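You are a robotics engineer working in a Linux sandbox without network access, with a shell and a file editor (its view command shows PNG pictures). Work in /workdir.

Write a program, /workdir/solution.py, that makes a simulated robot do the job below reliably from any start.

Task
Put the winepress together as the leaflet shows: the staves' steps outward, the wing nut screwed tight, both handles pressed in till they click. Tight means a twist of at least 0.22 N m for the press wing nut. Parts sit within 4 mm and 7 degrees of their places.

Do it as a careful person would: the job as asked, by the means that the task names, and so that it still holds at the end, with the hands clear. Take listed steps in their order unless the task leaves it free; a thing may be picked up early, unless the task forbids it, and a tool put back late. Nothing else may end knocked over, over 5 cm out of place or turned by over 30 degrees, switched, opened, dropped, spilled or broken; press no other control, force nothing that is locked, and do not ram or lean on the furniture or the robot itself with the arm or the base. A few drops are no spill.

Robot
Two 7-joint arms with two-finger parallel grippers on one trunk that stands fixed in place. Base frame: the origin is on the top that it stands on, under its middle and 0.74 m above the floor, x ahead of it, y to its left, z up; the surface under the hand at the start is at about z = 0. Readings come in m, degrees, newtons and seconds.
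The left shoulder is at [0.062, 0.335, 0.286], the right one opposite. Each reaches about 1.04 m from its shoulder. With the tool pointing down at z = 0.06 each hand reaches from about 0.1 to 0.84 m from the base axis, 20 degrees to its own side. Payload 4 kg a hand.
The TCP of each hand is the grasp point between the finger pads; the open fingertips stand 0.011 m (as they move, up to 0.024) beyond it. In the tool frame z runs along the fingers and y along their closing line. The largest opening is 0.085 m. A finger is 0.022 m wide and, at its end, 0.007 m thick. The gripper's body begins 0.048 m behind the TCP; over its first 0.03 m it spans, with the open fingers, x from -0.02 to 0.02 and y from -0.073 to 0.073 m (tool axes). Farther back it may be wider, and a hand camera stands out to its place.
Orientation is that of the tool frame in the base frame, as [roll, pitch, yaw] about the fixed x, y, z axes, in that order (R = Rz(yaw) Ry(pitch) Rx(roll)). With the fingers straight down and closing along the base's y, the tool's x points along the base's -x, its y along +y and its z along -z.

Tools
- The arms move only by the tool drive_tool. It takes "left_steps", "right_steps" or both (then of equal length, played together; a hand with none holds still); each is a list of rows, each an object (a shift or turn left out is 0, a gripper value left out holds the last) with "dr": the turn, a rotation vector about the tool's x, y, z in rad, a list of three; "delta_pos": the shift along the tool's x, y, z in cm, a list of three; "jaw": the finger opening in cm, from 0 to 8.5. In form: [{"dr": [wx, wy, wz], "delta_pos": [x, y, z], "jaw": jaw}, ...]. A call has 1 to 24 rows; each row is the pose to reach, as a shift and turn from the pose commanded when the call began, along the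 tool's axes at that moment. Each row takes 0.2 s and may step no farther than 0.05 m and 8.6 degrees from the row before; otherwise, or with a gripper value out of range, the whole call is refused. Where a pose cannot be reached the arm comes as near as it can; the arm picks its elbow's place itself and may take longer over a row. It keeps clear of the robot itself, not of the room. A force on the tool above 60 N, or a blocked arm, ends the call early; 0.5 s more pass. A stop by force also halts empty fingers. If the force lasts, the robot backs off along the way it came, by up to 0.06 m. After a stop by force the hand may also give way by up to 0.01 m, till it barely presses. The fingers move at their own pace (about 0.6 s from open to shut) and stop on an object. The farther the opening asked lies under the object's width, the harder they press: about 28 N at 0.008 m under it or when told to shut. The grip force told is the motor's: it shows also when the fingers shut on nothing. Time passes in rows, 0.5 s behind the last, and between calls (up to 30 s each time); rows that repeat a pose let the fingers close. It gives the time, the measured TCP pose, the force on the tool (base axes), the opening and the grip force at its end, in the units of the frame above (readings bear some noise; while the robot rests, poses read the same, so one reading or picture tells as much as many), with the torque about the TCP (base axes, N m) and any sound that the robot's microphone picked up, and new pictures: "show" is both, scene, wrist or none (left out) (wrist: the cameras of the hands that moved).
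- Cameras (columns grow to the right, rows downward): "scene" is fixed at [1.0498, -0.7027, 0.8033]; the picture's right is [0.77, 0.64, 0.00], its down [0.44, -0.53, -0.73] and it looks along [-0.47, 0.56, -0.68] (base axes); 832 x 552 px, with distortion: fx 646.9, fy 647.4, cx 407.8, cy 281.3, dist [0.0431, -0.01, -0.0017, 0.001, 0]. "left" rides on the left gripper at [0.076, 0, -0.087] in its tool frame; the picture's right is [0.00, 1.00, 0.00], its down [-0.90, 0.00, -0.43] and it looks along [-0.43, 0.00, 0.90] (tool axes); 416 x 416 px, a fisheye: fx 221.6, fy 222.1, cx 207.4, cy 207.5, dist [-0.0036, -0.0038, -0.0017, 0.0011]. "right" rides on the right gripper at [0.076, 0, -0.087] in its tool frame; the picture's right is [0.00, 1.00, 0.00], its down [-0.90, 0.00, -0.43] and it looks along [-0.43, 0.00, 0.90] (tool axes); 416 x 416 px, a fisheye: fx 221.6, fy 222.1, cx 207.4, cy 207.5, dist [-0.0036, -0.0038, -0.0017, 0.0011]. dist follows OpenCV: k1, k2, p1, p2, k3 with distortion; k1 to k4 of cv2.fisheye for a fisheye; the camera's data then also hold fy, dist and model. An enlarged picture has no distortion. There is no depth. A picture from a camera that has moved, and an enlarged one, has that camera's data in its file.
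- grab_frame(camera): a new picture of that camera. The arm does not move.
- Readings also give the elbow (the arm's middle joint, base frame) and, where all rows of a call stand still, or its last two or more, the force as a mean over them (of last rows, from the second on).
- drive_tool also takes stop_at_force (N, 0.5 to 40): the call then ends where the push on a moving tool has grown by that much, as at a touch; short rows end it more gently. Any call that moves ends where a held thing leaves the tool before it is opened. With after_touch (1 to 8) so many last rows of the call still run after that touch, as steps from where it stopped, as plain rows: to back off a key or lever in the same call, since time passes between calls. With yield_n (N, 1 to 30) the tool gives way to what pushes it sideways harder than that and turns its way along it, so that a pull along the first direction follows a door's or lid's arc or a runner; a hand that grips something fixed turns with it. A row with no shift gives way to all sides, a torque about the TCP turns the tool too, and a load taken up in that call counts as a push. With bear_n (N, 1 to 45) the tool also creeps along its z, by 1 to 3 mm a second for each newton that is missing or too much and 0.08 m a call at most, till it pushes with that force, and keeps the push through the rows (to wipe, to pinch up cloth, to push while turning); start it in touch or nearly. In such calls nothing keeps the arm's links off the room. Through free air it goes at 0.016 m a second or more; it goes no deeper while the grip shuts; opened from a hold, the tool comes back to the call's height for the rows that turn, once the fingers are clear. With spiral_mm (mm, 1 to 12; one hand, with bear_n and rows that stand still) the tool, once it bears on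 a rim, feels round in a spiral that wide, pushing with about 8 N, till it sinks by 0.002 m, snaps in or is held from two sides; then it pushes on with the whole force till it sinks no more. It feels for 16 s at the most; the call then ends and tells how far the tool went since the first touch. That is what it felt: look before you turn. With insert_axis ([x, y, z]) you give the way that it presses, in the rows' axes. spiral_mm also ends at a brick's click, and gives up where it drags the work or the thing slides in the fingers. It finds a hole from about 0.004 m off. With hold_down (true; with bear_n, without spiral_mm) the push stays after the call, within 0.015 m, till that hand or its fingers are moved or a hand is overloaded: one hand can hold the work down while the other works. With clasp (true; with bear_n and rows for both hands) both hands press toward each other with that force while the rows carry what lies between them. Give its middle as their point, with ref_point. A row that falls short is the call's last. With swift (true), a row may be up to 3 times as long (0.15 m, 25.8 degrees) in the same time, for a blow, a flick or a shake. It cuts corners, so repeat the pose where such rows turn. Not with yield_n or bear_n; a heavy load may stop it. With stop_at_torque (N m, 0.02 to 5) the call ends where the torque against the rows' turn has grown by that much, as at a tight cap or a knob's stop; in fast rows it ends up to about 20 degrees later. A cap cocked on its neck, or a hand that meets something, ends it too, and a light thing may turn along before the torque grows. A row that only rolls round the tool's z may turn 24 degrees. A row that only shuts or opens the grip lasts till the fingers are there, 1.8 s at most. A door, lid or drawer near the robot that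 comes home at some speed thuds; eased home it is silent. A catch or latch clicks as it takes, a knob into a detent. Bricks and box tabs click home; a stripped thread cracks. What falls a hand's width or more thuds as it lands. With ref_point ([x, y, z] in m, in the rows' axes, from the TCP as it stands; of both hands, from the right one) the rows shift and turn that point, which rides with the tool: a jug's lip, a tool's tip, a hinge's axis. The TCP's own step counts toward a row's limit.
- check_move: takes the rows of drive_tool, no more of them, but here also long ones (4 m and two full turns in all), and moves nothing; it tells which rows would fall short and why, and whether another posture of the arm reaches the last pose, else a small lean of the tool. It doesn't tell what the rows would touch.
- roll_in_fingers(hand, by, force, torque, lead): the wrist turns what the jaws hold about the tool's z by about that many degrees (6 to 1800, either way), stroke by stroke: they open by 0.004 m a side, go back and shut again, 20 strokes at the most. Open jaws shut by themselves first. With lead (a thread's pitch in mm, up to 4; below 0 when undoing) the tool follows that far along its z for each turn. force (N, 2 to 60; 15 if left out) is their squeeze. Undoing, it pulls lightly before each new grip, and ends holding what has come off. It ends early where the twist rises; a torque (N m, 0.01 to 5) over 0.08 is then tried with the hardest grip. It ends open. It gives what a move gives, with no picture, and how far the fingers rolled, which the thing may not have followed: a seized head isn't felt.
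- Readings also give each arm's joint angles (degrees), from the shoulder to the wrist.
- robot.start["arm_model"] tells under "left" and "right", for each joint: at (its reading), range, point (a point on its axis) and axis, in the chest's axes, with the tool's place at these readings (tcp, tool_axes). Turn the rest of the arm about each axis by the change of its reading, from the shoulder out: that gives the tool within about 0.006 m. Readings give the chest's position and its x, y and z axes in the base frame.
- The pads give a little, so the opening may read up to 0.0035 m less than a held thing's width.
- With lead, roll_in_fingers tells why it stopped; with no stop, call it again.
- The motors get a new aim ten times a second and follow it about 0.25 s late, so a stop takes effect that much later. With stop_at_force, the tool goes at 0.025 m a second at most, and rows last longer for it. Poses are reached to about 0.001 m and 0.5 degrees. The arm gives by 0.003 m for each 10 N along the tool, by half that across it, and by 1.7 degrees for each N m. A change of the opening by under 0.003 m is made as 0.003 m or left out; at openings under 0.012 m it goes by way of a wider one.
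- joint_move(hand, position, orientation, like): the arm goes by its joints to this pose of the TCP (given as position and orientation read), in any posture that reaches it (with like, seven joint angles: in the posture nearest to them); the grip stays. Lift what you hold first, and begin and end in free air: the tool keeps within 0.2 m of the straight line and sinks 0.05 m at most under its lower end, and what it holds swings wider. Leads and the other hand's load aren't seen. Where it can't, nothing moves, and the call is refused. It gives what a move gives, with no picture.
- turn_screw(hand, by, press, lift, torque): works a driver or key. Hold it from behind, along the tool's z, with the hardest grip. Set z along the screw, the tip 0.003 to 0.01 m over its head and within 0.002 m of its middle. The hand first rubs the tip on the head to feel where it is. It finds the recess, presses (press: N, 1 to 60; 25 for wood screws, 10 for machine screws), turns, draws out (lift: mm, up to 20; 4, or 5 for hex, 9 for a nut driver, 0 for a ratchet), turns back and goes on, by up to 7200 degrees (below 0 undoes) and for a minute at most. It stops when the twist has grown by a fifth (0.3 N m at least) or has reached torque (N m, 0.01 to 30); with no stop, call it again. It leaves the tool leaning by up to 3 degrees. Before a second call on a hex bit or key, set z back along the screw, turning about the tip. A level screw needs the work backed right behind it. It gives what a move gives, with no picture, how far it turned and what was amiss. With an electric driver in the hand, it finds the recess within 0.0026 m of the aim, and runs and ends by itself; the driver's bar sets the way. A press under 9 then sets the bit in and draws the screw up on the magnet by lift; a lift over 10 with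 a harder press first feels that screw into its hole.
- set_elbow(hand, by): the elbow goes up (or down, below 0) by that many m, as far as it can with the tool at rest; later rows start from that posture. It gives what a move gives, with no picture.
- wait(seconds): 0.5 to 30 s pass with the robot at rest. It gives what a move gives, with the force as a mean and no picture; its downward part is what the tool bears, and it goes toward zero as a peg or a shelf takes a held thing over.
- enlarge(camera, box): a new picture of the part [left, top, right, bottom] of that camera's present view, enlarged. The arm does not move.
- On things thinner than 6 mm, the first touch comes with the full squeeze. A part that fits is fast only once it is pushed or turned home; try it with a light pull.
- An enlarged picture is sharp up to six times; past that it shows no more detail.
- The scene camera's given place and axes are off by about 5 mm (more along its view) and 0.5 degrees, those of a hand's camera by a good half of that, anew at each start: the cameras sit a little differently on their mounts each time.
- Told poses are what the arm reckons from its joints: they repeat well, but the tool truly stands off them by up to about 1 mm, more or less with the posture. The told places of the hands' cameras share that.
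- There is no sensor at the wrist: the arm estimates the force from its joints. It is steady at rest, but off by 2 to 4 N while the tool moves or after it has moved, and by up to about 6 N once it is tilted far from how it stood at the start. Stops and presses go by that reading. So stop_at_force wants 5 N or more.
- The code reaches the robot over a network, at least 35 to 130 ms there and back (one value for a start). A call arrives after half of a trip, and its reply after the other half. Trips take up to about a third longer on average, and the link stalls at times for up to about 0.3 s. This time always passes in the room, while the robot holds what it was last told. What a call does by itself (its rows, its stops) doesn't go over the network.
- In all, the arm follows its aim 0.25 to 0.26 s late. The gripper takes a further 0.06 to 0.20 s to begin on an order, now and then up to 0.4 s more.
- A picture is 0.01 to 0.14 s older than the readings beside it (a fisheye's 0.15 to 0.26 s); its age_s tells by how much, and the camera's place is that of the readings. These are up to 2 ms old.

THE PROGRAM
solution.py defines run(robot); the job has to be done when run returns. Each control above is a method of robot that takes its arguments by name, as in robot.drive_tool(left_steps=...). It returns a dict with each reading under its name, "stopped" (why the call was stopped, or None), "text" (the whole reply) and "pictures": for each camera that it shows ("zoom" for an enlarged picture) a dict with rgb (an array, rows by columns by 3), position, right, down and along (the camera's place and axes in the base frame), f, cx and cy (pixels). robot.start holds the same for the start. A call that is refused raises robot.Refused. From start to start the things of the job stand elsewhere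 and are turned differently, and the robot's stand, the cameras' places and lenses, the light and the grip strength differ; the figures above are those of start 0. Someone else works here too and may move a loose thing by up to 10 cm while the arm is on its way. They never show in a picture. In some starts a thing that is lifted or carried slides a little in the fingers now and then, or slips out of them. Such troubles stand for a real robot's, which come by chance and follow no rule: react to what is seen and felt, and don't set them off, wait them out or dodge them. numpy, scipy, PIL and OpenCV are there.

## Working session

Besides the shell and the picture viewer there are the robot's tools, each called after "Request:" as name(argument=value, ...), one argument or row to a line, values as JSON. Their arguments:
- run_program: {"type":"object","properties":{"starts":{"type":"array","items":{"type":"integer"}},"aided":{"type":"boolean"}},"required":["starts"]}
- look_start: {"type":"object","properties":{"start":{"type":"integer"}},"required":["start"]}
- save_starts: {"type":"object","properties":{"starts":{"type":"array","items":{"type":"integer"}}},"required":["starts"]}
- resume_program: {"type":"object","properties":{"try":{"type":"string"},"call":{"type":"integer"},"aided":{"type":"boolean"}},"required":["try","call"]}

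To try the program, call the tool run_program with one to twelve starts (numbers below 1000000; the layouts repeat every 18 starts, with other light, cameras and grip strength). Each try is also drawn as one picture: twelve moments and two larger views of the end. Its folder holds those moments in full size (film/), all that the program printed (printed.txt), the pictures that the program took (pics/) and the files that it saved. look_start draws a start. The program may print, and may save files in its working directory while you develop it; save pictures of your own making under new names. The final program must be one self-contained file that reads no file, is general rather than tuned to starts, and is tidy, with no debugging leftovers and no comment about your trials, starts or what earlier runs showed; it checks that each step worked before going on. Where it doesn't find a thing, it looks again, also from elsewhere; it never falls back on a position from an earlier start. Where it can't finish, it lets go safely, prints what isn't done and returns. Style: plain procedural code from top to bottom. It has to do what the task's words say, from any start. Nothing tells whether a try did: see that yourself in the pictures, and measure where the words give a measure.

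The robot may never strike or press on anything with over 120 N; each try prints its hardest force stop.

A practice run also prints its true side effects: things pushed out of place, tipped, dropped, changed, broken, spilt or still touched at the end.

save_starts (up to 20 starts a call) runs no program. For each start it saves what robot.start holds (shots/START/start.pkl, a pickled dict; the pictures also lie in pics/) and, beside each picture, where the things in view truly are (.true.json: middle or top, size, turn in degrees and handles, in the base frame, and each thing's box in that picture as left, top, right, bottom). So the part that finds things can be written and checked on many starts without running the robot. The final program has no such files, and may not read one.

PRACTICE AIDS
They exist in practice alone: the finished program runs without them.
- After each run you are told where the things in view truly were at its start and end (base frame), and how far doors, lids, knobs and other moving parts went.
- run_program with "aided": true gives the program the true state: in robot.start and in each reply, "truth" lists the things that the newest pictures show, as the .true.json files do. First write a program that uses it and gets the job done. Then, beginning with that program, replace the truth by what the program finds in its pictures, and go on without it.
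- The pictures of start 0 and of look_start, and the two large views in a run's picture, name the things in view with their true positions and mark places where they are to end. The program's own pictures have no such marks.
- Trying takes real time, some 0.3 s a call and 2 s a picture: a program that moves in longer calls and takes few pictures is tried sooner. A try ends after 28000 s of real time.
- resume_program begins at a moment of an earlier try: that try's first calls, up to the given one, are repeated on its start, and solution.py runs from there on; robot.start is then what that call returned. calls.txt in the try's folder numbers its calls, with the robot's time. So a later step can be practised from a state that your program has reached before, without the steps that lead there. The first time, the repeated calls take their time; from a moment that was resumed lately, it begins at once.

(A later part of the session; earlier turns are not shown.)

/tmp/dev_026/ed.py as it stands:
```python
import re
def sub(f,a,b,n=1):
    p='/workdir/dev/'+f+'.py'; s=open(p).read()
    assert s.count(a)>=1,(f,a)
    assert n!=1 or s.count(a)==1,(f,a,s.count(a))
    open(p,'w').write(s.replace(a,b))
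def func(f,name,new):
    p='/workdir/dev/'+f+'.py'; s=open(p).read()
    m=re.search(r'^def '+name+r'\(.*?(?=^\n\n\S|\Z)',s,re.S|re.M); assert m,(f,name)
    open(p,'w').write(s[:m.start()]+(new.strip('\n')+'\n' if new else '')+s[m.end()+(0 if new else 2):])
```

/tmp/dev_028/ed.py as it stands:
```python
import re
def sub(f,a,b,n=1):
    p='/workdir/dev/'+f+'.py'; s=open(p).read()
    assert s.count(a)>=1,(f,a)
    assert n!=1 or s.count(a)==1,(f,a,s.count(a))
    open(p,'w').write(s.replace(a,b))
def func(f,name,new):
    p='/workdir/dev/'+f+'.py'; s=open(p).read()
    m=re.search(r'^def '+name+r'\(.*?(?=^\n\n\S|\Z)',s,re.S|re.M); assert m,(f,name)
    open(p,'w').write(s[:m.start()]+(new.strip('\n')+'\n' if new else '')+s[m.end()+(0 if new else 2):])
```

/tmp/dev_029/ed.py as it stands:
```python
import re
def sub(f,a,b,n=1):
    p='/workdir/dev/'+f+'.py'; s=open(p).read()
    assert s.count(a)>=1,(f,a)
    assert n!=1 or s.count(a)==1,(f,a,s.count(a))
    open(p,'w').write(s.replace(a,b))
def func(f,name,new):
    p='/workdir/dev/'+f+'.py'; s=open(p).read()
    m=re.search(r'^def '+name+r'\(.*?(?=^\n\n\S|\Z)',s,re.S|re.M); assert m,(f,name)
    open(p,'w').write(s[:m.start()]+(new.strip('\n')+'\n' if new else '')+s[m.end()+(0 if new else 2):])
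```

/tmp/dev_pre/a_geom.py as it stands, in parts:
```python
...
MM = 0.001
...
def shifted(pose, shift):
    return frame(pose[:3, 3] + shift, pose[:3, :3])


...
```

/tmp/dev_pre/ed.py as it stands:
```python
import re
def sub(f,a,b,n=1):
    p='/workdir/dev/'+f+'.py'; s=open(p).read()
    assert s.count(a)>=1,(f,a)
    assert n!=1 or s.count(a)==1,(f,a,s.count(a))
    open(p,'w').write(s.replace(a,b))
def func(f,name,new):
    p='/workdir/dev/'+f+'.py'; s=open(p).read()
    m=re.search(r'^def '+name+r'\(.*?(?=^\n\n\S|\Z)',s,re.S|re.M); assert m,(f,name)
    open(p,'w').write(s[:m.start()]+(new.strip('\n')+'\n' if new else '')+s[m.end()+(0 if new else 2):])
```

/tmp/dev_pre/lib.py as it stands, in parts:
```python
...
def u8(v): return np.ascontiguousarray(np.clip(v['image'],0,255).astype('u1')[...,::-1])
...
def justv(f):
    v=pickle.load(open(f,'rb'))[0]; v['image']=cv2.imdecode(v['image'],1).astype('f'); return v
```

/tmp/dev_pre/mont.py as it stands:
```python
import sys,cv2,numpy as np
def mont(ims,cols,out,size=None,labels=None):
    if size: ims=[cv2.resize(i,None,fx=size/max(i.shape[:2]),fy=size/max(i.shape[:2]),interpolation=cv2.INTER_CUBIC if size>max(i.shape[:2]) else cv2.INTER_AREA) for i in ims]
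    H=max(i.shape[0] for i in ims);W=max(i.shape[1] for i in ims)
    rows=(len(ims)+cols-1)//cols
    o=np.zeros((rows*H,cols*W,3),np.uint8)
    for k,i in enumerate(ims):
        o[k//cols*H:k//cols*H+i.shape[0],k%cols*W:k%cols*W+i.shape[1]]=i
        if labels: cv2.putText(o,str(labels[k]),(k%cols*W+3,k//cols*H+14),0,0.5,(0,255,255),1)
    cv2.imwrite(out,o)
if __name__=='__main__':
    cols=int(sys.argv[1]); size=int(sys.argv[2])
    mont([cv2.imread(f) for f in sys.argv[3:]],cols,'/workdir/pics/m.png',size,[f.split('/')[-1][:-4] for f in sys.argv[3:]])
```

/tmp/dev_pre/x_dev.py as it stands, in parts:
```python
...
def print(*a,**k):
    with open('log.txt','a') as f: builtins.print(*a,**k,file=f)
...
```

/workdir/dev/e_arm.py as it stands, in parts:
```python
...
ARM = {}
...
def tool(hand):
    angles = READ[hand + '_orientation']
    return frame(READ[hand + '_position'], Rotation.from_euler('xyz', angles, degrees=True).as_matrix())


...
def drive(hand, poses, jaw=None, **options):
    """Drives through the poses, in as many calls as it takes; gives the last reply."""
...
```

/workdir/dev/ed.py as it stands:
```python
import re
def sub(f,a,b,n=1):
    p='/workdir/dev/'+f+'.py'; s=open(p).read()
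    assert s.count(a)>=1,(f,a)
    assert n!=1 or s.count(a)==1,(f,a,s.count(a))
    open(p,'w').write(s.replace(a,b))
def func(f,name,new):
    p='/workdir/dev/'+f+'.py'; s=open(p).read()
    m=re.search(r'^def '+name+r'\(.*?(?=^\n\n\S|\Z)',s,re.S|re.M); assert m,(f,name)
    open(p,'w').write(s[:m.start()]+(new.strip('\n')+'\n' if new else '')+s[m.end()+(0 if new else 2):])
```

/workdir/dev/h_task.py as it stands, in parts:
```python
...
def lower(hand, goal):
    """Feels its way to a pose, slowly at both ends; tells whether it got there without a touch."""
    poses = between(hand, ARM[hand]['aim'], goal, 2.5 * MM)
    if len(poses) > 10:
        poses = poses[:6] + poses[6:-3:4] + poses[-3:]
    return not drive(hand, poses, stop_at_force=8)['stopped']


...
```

```bash
cd /workdir; awk '/^== 16 nut/,0' runs/031_start19/log.txt | cut -c1-260 | head -90
```

```text
== 16 nut [1145s #609 3529r]
  sight [1159s #615 3553r] True [0.85 0.15 0.61] [-0.15 -0.07 -0.14] z 8.0 tilt 0 0.99
  take [1159s #615 3553r] left [703.29 397.82  35.1 ] cost 0.2 crowd 0.0 lean 0,0 w 32 jaw 44 
      [1167s #620 3568r] go l [703.6 397.7  67.7] F [-1.4  0.7 -2.8] Tz -0.01 o 0.0 stopped in row 5 (left hand): the held thing left the tool; 
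Trying again: the wing nut slipped out of the fingers.
world [1175s #629 3591r] nut(704,398,17;113,0|1.30) {}
  sight [1185s #632 3605r] True [0.5 0.2 0.3] [-0.11  0.14 -0.13] z 8.0 tilt 0 0.99
  take [1185s #632 3605r] left [704.18 398.13  35.1 ] cost 0.2 crowd 0.0 lean 0,0 w 32 jaw 44 
  watch [1193s #639 3621r] [ 0.25 -0.48  0.29] [-0.59  0.17 -0.33] st [0. 0.] 0.0 nut=0.96/270
      [1196s #640 3626r] go l [598.3 176.5  66.7] F [-1.2 -0.5 -0.1] Tz -0.03 o 0.0 stopped in row 8 (left hand): the held thing left the tool; 
Trying again: the wing nut slipped out of the fingers.
world [1204s #649 3647r] nut(627,237,17;104,1|1.22) {}
  sight [1214s #652 3660r] True [ 0.99  0.26 -0.27] [-0.05 -0.86 -0.37] z 8.0 tilt 0 0.98
  take [1214s #652 3660r] left [628.24 237.36  35.1 ] cost 0.1 crowd 0.0 lean 0,0 w 32 jaw 44 
  watch [1222s #659 3680r] [-0.23 -0.43  0.51] [-0.31 -0.22 -0.57] st [0. 0.] 0.0 nut=0.95/293
  legs 122@54 87@175 69@190
  watch [1231s #667 3700r] [-0.44 -0.34 -0.88] [-0.    0.37  0.16] st [ 0.04 -0.15] 0.1 nut=0.94/257 stand=0.76/1724
  watch [1232s #670 3706r] [0.29 0.08 0.16] [-0.13 -0.3   0.07] st [ 0.32 -0.51] 0.1 nut=0.96/306 stand=0.76/2159
  push [1236s #672 3715r] True [-0.2   0.26 -0.18] F [-3.5  0.5  1.9] o 0.032 q [ 30  40 -15  70  10  70  44]
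  seat [1238s #676 3723r] True [ 0.05  0.03 -0.17] [ 0.14 -0.16  0.27] st [0.21 0.07] nut=0.94/357 stand=0.78/2385
  nut [1256s #686 3779r] [ -0.02   0.05 168.68] slip 0.2 stand [509.31 -12.23] -88.9 nut=0.95/346 stand=0.79/2830
  nut [1275s #696 3834r] [  0.02   0.02 167.79] slip 0.0 stand [509.32 -12.28] -88.9 nut=0.96/348 stand=0.79/2829
  nut [1293s #706 3891r] [  0.04   0.1  166.87] slip -0.1 stand [509.13 -12.37] -88.9 nut=0.97/349 stand=0.79/2820
  nut [1310s #716 3943r] [  0.09   0.13 166.08] slip 0.1 stand [509.08 -12.23] -88.9 nut=0.94/348 stand=0.78/2819
  nut [1328s #726 3997r] [  0.06   0.06 165.15] slip 0.1 stand [508.69 -12.4 ] -88.9 nut=0.96/348 stand=0.79/2819
  nut [1345s #736 4056r] [  0.04   0.15 164.19] slip -0.1 stand [509.1  -12.46] -88.9 nut=0.95/348 stand=0.79/2827
  nut [1363s #746 4107r] [  0.06   0.1  163.36] slip 0.1 stand [509.13 -12.36] -88.9 nut=0.96/348 stand=0.79/2814
  nut [1382s #756 4164r] [  0.08   0.12 162.47] slip -0.0 stand [509.17 -12.01] -88.9 nut=0.95/344 stand=0.79/2804
  nut [1399s #766 4216r] [  0.08   0.17 161.6 ] slip -0.1 stand [508.64 -12.81] -88.9 nut=0.95/345 stand=0.80/2808
  nut [1417s #776 4265r] [  0.14   0.05 160.76] slip 0.0 stand [508.94 -12.35] -88.9 nut=0.96/348 stand=0.79/2824
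  nut [1434s #786 4319r] [  0.1    0.18 159.8 ] slip -0.5 stand [509.16 -12.47] -88.9 nut=0.94/347 stand=0.78/2837
  tighten False -0.02
  nut [1493s #804 4585r] [ -0.06   0.06 158.78] slip 0.9 stand [509.16 -12.3 ] -88.9 nut=0.96/326 stand=0.79/2832
      [1509s #810 4633r] turn_nut l [508.6 -11.9 185.5] F [-1.9 -0.6 -0.1] Tz 0.0 o 0.032 stopped in row 16 (left hand): the torque grew ; 
      [1519s #818 4686r] turn_nut l [508.6 -11.7 185.2] F [-1.  -1.1 -1.5] Tz 0.12 o 0.032 stopped in row 2 (left hand): the torque grew ; 
      [1530s #826 4744r] turn_nut l [508.8 -11.3 185.1] F [-0.1  0.8  0. ] Tz 0.11 o 0.0316 stopped in row 5 (left hand): the torque grew ; 
      [1544s #834 4834r] turn_nut l [508.3 -11.8 185. ] F [-1.2 -1.2 -1.3] Tz 0.06 o 0.032 stopped in row 19 (left hand): the torque grew ; 
  tighten True 0.62
  nut [1552s #843 4877r] [  0.53   0.25 159.06] slip 1.0 stand [509.04 -11.98] -88.9 nut=0.97/380 stand=0.81/2812
== 17 handle [1552s #843 4877r]
  sight [1558s #846 4887r] True [ 0.02  1.34 -2.63] [-0.4  -2.65  1.74] z 17.5 tilt 86 0.94
  take [1558s #846 4888r] left [562.4  187.69  36.04] cost 2.9 crowd 0.0 lean 34,53 w 22 jaw 34 
  watch [1568s #853 4904r] [-0.76  0.29  1.39] [ 0.08 -1.01  0.22] st [0. 0.] 0.0 handle=0.89/60
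  legs 92@124 143@199
  watch [1577s #859 4928r] [ 1.14 -0.59 -0.95] [-0.54  0.39 -1.51] st [-0.16  0.26] 0.1 handle=0.85/57 stand=0.79/1646
  watch [1579s #863 4935r] [-2.01  0.16 -0.24] [0.06 0.14 0.15] st [0.39 0.07] -0.1 handle=0.88/85 stand=0.75/1762
      [1583s #865 4944r] lower l [495.4 -39.1 221.7] F [-2.6 -1.   1.8] Tz 0.3 o 0.0218 stopped in row 5 (left hand): the force on the tool changed by as much as was asked; the commanded pose now lies on the row's line, as far along as the tool got
      [1599s #866 5043r] push_in l [505.4 -41.1 212. ] F [-4.4  0.  10. ] Tz -0.02 o 0.0218 the left tool went since the first touch: [0.0102, -0.0023, -0.0012]
  push [1599s #866 5043r] True [ 9.93 -2.4  -2.06] F [-4.4  0.  10. ] o 0.0218 q [-13  62 -62  77  -3  58  90]
  seat [1602s #870 5054r] False [-0.74  0.54 -0.45] [ 1.86  1.29 -0.16] st [0.05 0.01] handle=0.36/28 stand=0.68/364
  seat [1611s #880 5073r] False [-5.06 -2.57  8.01] [-3.    6.78  0.34] st [0.   0.06] handle=0.32/172 stand=0.69/3049
Trying again: the handle is not seated.
Trying again: the handle is not where it was seen.
world [1648s #914 5203r] handle(497,202,18;-1,85|1.03) {'handle': 1}
world [1648s #930 5401r] handle(497,202,18;-1,85|1.03) {'handle': 1}
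  sight [1762s #933 5423r] True [ 0.77 -0.14 -0.2 ] [-1.62 -1.11  0.48] z 15.8 tilt 84 0.97
  take [1762s #933 5424r] left [518.95 206.94  35.55] cost 2.8 crowd 0.3 lean 39,45 w 22 jaw 34 
  watch [1772s #940 5440r] [ 1.46  0.56 -1.9 ] [-0.06 -1.82 -0.08] st [0. 0.] 0.0 handle=0.92/26
  legs 100@99 166@201
  watch [1780s #946 5462r] [-1.03 -0.18  1.31] [ 0.13 -0.72  0.27] st [-0.05  0.13] 0.0 handle=0.88/102 stand=0.68/2057
  watch [1782s #950 5480r] [-0.73 -0.04 -0.75] [-0.02 -0.77 -0.05] st [-0.43 -0.26] 0.1 handle=0.90/126 stand=0.68/3054
  push [1785s #952 5504r] True [ 0.23 -0.83 -1.12] F [-4.5  0.7  0.6] o 0.0221 q [  60   34  -10  101   70   56 -122]
      [1787s #953 5512r] set_jaw l [473.8 -55.2 210.6] F [-3.   0.1 -1. ] Tz 0.18 o 0.0343 heard: thud, thud
  seat [1788s #956 5516r] False [0.68 1.61 4.23] [ 2.32 -0.36  0.09] st [-0.47 -0.34] handle=0.30/77 stand=0.68/1105
  seat [1794s #965 5531r] False [ 0.5   0.41 -0.5 ] [1.37 0.89 0.04] st [-0.02  0.08] handle=0.41/166 stand=0.68/3038
Trying again: the handle is not seated.
world [1794s #987 5592r] handle(490,-53,190;4,2|1.03) {'handle': 1}
world [1794s #1003 5660r] handle(490,-53,190;4,2|1.03) {'handle': 1}
world [1794s #1019 5853r] handle(490,-53,190;4,2|1.03) {'handle': 1}
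Trying again: the handle is not where it was seen.
world [1960s #1044 6012r] handle(402,-52,11;-115,85|1.00) {'handle': 1}
  sight [2013s #1047 6147r] True [ 0.11 -0.34 -1.16] [ 0.77  2.9  -0.94] z 7.9 tilt 83 0.98
  take [2013s #1047 6225r] right [383.75 -64.27  33.55] cost 6.7 crowd 0.8 lean 30,34 w 20 jaw 32 RELAY
  watch [2054s #1056 6295r] [ 0.38 -1.89  0.03] [ 0.15  6.36 -0.34] st [0. 0.] 0.0 handle=0.87/86
  legs 188@92
  watch [2062s #1061 6319r] [-0.04  0.3  -1.95] [-0.02  1.23  0.19] st [0. 0.] 0.0 handle=0.93/73
world [2075s #1078 6380r] handle(456,-212,19;-81,84|1.00) {'handle': 1}
world [2075s #1088 6512r] handle(456,-212,19;-81,84|1.00) {'handle': 1}
  sight [2155s #1091 6537r] True [ 0.4  -0.12 -0.24] [ 0.36 -0.01  0.83] z 15.7 tilt 85 0.97
  take [2155s #1091 6538r] right [ 461.18 -235.87   34.28] cost 2.5 crowd 0.0 lean 47,38 w 22 jaw 34 
  watch [2165s #1098 6557r] [ 0.94 -0.06 -0.73] [-0.3   0.2  -0.48] st [0. 0.] 0.0 handle=0.91/73
  legs 98@62 163@197
  watch [2174s #1104 6595r] [ 0.18  1.12 -0.19] [-0.07 -0.28 -0.03] st [-0.03  0.36] -0.1 handle=0.94/114 stand=0.72/2755
  watch [2176s #1108 6603r] [-0.78  0.39 -0.3 ] [0.03 0.17 0.07] st [-0.1  -0.88] -0.1 handle=0.88/129 stand=0.73/3090
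  push [2180s #1110 6613r] True [ 0.16 -0.57 -2.06] F [-0.3 -1.   0.8] o 0.0218 q [ -1  32 -38 104 -10  20  46]
  seat [2183s #1114 6623r] False [0.23 0.08 0.52] [ 3.57 -1.53  0.11] st [ 0.05 -0.03] handle=0.29/73 stand=0.71/1860
  seat [2190s #1123 6640r] False [ 3.95 -1.37  2.25] [-5.68 -8.39  0.26] st [-0.15  0.08] handle=0.23/166 stand=0.67/3727
Trying again: the handle is not seated.
world [2190s #1136 6693r] handle(529,30,193;65,10|1.00) {'handle': 1}
world [2190s #1146 6828r] handle(529,30,193;65,10|1.00) {'handle': 1}
```

```bash
cd /workdir; for s in 21 24 25 26 27 28 31 35 50; do echo "--- $s"; awk '/^== 17 handle/,0' runs/031_start$s/log.txt | grep -E "push|spiral|felt|lower" | cut -c1-250 | head -12; done
```

```text
--- 21
  push [2483s #1128 7566r] True [ 0.16  0.17 -0.21] F [-2.  -1.5  3.9] o 0.0221 q [ 76  25  19 108  46  33 -91]
  push [2564s #1169 7789r] True [-0.41 -0.09 -0.73] F [ 0.9 -0.4  4.4] o 0.0211 q [-14  48 -46  95 -30  54 109]
--- 24
  push [964s #674 3049r] True [ 0.21  0.22 -0.28] F [-1.4 -0.8  6.6] o 0.022 q [ 77  62  50  61  12  69 -92]
  push [1120s #742 3512r] True [ 0.38  0.3  -0.62] F [-2.4 -0.5  3.8] o 0.022 q [100  49  69 103  -2  36 -70]
--- 25
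  push [972s #694 3043r] True [0.19 0.18 0.04] F [ 0.1 -1.4  3.6] o 0.0218 q [  62   26  -14  109   63   53 -120]
  push [1118s #759 3499r] True [0.23 0.74 1.78] F [-1.4  1.   9.6] o 0.0215 q [  64   24    1  109   55   41 -103]
--- 26
  push [983s #664 3149r] True [ 0.18 -0.03 -0.  ] F [ 1.5 -0.3  2.5] o 0.022 q [ 68  41  27  87  38  42 -94]
  push [1034s #703 3324r] True [ 0.24 -0.43  0.06] F [0.7 0.  2.6] o 0.022 q [-28  59 -66  94  -4  40  84]
--- 27
  push [952s #673 2911r] True [ 0.28 -0.5  -0.05] F [-0.8  0.1  1.8] o 0.0215 q [ 32  41 -18  66  11  74  -1]
  push [1084s #733 3313r] True [0.23 0.17 0.07] F [-1.4  2.4  0.6] o 0.0218 q [ 51  31   5  95  37  24 -60]
--- 28
  push [949s #680 2999r] True [ 0.22 -0.05 -0.43] F [ 1.2 -0.9  3.8] o 0.0216 q [40 43  9 60 -7 77 -6]
  push [991s #719 3166r] True [ 0.62 -0.64  0.58] F [ 1.9 -1.7  5.2] o 0.0221 q [ 44  48  18  52 -12  70  -5]
--- 31
  push [969s #664 3071r] True [-0.14 -0.47 -0.18] F [-0.7  0.3  3.9] o 0.0216 q [ 19  46 -26  59  20  67  -8]
  push [1019s #707 3245r] True [-0.18 -0.1  -0.15] F [-2.  -0.1  6.1] o 0.022 q [  74   52   23   68   41   64 -107]
--- 35
  push [3384s #1384 10211r] True [0.36 0.55 0.5 ] F [-1.9  4.3  5. ] o 0.022 q [ 37  30   2  89  17  37 -40]
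  push [3431s #1423 10360r] True [ 0.35  0.24 -0.2 ] F [-1.6  0.9  4.7] o 0.022 q [-23  41 -51 103 -19  32  85]
--- 50
  push [1063s #716 3216r] True [ 0.16 -0.11 -0.08] F [-1.8  0.6  4. ] o 0.0221 q [ 50  56 -11  64  52 103  43]
  push [1204s #791 3660r] True [ 0.18 -0.19 -0.79] F [-1.3  0.3  3.7] o 0.0221 q [-10  38 -32  99 -38  52 111]
```

```bash
cp -r /workdir/dev /tmp/dev_031 2>/dev/null; cd /workdir; cat > /tmp/e1.py <<'EOF'
exec(open('/workdir/dev/ed.py').read())
func('h_task','push_in','''
def push_in(hand, end, slack):
    """Lowers the held part to the tool pose end, feeling round if it catches twice; tells whether it got there."""
    arm = ARM[hand]
    lower(hand, shifted(end, -2 * MM * Z))
    if tool(hand)[2, 3] - end[2, 3] > slack:
        lower(hand, shifted(end, -2 * MM * Z))
    if tool(hand)[2, 3] - end[2, 3] > slack:
        drive(hand, [arm['aim']] * 2, bear_n=8, spiral_mm=4, insert_axis=(-arm['aim'][2, :3]).tolist())
        if tool(hand)[2, 3] - end[2, 3] > 2 * MM:
            lower(hand, shifted(arm['aim'], Z * (end[2, 3] - 2 * MM - arm['aim'][2, 3])))
    return tool(hand)[2, 3] - end[2, 3] < slack
''')
EOF
python3 /tmp/e1.py
grep -h "went since" runs/0{29,30,31}_start*/log.txt | cut -c1-200 | wc -l; for f in runs/0{29,30,31}_start*/log.txt; do awk -v f=$f '/^==/{k=$0} /went since/{print f, k, $0}' $f; done | sed -E 's/\[[0-9]+s #[0-9]+ [0-9]+r\]//g' | cut -c1-220 | head -40
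```

```text
20
runs/029_start8/log.txt == 7 stave         push_in r [558.5 -48.9 141. ] F [-0.5 -0.5  0.5] Tz 0.07 o 0.0108 the right tool went since the first touch: [0.0004, 0.0009, -0.0176] stopped in row 2 (right hand): it sank and
runs/029_start9/log.txt == 1 stave         push_in r [582.1 -64.9 140.8] F [-0.6  1.6  0. ] Tz 0.05 o 0.0107 the right tool went since the first touch: [0.0008, -0.0001, -0.0176] stopped in row 2 (right hand): it sank an
runs/029_start9/log.txt == 3 stave         push_in r [572.9 -94.8 140.8] F [ 0.  -0.9 -1.4] Tz 0.06 o 0.0107 the right tool went since the first touch: [0.0009, 0.0, -0.0053] stopped in row 2 (right hand): it sank and be
runs/029_start9/log.txt == 4 stave         push_in r [512.9 -17.8 140.8] F [ 0.6  0.1 -0.4] Tz 0.12 o 0.0107 the right tool went since the first touch: [0.0037, -0.0015, -0.0165] stopped in row 2 (right hand): it sank an
runs/029_start9/log.txt == 18 handle         push_in l [557.2 -78.  214.2] F [-0.7  0.3  2.2] Tz 0.05 o 0.0215 the left tool went since the first touch: [-0.0011, 0.0003, -0.0087] stopped in row 2 (left hand): it sank an
runs/030_start22/log.txt == 2 stave         push_in r [616.8  58.1 141.4] F [-1.2  5.4  6.5] Tz 0.2 o 0.0113 the right tool went since the first touch: [0.0002, -0.0008, -0.0009]
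runs/030_start30/log.txt == 1 stave         push_in r [576.8  83.7 140.8] F [ 1.9 -0.9  2.3] Tz 0.25 o 0.0106 the right tool went since the first touch: [0.0027, -0.0026, -0.0168] stopped in row 2 (right hand): it sank a
runs/030_start30/log.txt == 8 stave         push_in r [532.1  -7.  140.9] F [-2.  -0.9  0.9] Tz -0.04 o 0.0106 the right tool went since the first touch: [0.0001, 0.002, -0.0157] stopped in row 2 (right hand): it sank an
runs/030_start30/log.txt == 9 stave         push_in r [508.1  12.1 140. ] F [-5.1  6.   8.7] Tz 0.02 o 0.0106 the right tool went since the first touch: [0.0008, -0.0008, -0.0006]
runs/030_start32/log.txt == 8 stave         push_in r [434.9  32.4 141.2] F [ 0.4 -1.2  0.9] Tz -0.01 o 0.0108 the right tool went since the first touch: [-0.0003, -0.0003, -0.0157] stopped in row 2 (right hand): it sank
runs/031_start19/log.txt == 0 stave         push_in r [557.6   4.9 140.6] F [-0.7 -0.6  0.7] Tz 0.07 o 0.0109 the right tool went since the first touch: [0.0003, 0.0003, -0.0156] stopped in row 2 (right hand): it sank an
runs/031_start19/log.txt == 1 stave         push_in r [539.4  31.  141.4] F [-0.3  0.   1.5] Tz 0.08 o 0.0109 the right tool went since the first touch: [0.0006, 0.0004, -0.0157] stopped in row 2 (right hand): it sank an
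runs/031_start19/log.txt == 5 stave         push_in l [474.2  26.3 142. ] F [-1.7  0.9  1.2] Tz 0.07 o 0.0109 the left tool went since the first touch: [-0.0025, -0.003, -0.0174] stopped in row 2 (left hand): it sank and
runs/031_start19/log.txt == 17 handle         push_in l [505.4 -41.1 212. ] F [-4.4  0.  10. ] Tz -0.02 o 0.0218 the left tool went since the first touch: [0.0102, -0.0023, -0.0012]
runs/031_start25/log.txt == 6 stave         push_in r [379.   13.7 140.8] F [-3.4 -0.1  1.6] Tz 0.05 o 0.0109 the right tool went since the first touch: [0.0006, 0.0009, -0.0124] stopped in row 2 (right hand): it sank an
runs/031_start25/log.txt == 8 stave         push_in r [375.8 -17.4 141.2] F [ 0.  -2.4  2.9] Tz -0.02 o 0.0109 the right tool went since the first touch: [0.0007, 0.0012, -0.0158] stopped in row 2 (right hand): it sank a
runs/031_start26/log.txt == 1 stave         push_in r [618.    9.6 140.7] F [0.4 1.2 1.6] Tz -0.08 o 0.0108 the right tool went since the first touch: [0.0013, 0.0, -0.0158] stopped in row 2 (right hand): it sank and bea
runs/031_start35/log.txt == 2 stave         push_in r [612.6   8.4 157.3] F [-1.3 -2.7  8.6] Tz 0.0 o 0.0108 the right tool went since the first touch: [-0.0004, 0.004, -0.0021]
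runs/031_start50/log.txt == 0 stave         push_in r [521.6  83.5 140.5] F [-0.3  0.3  0.7] Tz 0.12 o 0.0112 the right tool went since the first touch: [0.0004, 0.0005, -0.0156] stopped in row 2 (right hand): it sank an
runs/031_start50/log.txt == 9 stave         push_in r [451.3   6.7 155.6] F [-5.6  2.5  7.1] Tz -0.03 o 0.0112 the right tool went since the first touch: [0.0002, 0.0002, -0.0018]
```

```bash
cd /workdir; awk '/^== 12 plate/,0' runs/031_start51/log.txt | cut -c1-230 | head -30; ls runs/031_start51 | grep -E "_12_" | head -60 | tr '\n' ' '; grep -n "" runs/031_start51/calls.txt | sed -n '1,3p'
```

```text
== 12 plate [525s #394 1504r]
  sight [536s #400 1530r] True [ 0.6  -0.39  0.04] [-0.21 -0.11 -4.  ] z 8.0 tilt 0 0.93
  take [536s #400 1531r] right [ 408.65 -416.43   68.28] cost 0.2 crowd 0.0 lean 0,0 w 30 jaw 42 
  watch [545s #407 1552r] [-0.59 -1.03  1.  ] [0.16 0.3  0.  ] st [0. 0.] 0.0 plate=0.91/270
      [552s #411 1574r] go r [504.3 -24.7 249.2] F [ 0.5  1.1 -0.2] Tz 0.06 o 0.0 stopped in row 5 (right hand): the held thing left the tool; 
Trying again: the press plate slipped out of the fingers.
world [558s #428 1615r]  {'plate': 1}
world [558s #438 1682r]  {'plate': 1}
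world [558s #480 1789r]  {'plate': 1}
world [663s #509 1911r]  {'plate': 1}
world [814s #626 2212r]  {'plate': 1}
world [875s #657 2361r]  {'plate': 1}
world [940s #689 2498r]  {'plate': 1}
world [951s #734 2781r]  {'plate': 1}
Stopped: the press plate was not found. Not done: press plate, press block, press block, thrust collar, wing nut, handle, handle.
END [951s #734 2781r] 12 stand [503.26 -25.04  -0.  ] [-0.    0.    1.21]
    stave r 55.5 z 37.0 tilt 0.2 yaw 36.2;    stave r 55.6 z 37.0 tilt 0.4 yaw -0.2;    stave r 55.6 z 37.0 tilt 0.2 yaw 72.1;    stave r 55.5 z 37.2 tilt 0.5 yaw -36.4;    stave r 55.6 z 37.2 tilt 0.3 yaw 108.5;    stave r 55.9 z
d118_12_sight.jpg d119_12_watch.jpg d120_12_watch.jpg v0400_12_sight_right.pkl v0406_12_watch_right.pkl v0407_12_watch_scene.pkl v0416_12_find_press_left.pkl v0417_12_find_press_right.pkl v0418_12_find_press_scene.pkl v0419_12_tile_views_right.pkl v0420_12_tile_views_scene.pkl v0421_12_tile_views_right.pkl v0422_12_tile_views_scene.pkl v0423_12_tile_views_left.pkl v0424_12_tile_views_scene.pkl v0425_12_tile_views_right.pkl v0426_12_tile_views_scene.pkl v0427_12_tile_views_left.pkl v0428_12_tile_views_scene.pkl v0429_12_tile_views_right.pkl v0430_12_tile_views_scene.pkl v0431_12_tile_views_right.pkl v0432_12_tile_views_scene.pkl v0433_12_tile_views_left.pkl v0434_12_tile_views_scene.pkl v0435_12_tile_views_right.pkl v0436_12_tile_views_scene.pkl v0437_12_tile_views_left.pkl v0438_12_tile_views_scene.pkl v0439_12_tile_views_right.pkl v0440_12_tile_views_scene.pkl v0441_12_tile_views_left.pkl v0442_12_tile_views_scene.pkl v0443_12_tile_views_right.pkl v0444_12_tile_views_scene.pkl v0445_12_tile_views_right.pkl v0446_12_tile_views_scene.pkl v0447_12_tile_views_left.pkl v0448_12_tile_views_scene.pkl v0449_12_tile_views_left.pkl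 v0450_12_tile_views_scene.pkl v0451_12_tile_views_right.pkl v0452_12_tile_views_scene.pkl v0453_12_tile_views_left.pkl v0454_12_tile_views_scene.pkl v0455_12_tile_views_right.pkl v0456_12_tile_views_scene.pkl v0457_12_tile_views_right.pkl v0458_12_tile_views_scene.pkl v0459_12_tile_views_left.pkl v0460_12_tile_views_scene.pkl v0461_12_tile_views_left.pkl v0462_12_tile_views_scene.pkl v0463_12_tile_views_right.pkl v0464_12_tile_views_scene.pkl v0465_12_tile_views_right.pkl v0466_12_tile_views_scene.pkl v0467_12_tile_views_right.pkl v0468_12_tile_views_scene.pkl v0469_12_tile_views_left.pkl 1:1 1.6 s drive_tool
2:2 3.3 s drive_tool
3:3 10.4 s joint_move
```

```bash
cd /workdir; cat > /tmp/v1.py <<'EOF'
exec(open('/workdir/dev/lib.py').read())
ims=[u8(justv(f'/workdir/runs/031_start51/{n}.pkl')) for n in ['v0416_12_find_press_left','v0417_12_find_press_right','v0418_12_find_press_scene','v0419_12_tile_views_right','v0420_12_tile_views_scene']]
print([i.shape for i in ims])
ims=[cv2.resize(i,(520,520)) for i in ims]+[np.zeros((520,520,3),'u1')]
cv2.imwrite('/workdir/pics/m.png',np.vstack([np.hstack(ims[:3]),np.hstack(ims[3:])]))
EOF
python3 /tmp/v1.py
```

```text
[(416, 416, 3), (416, 416, 3), (550, 832, 3), (416, 416, 3), (550, 832, 3)]
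```

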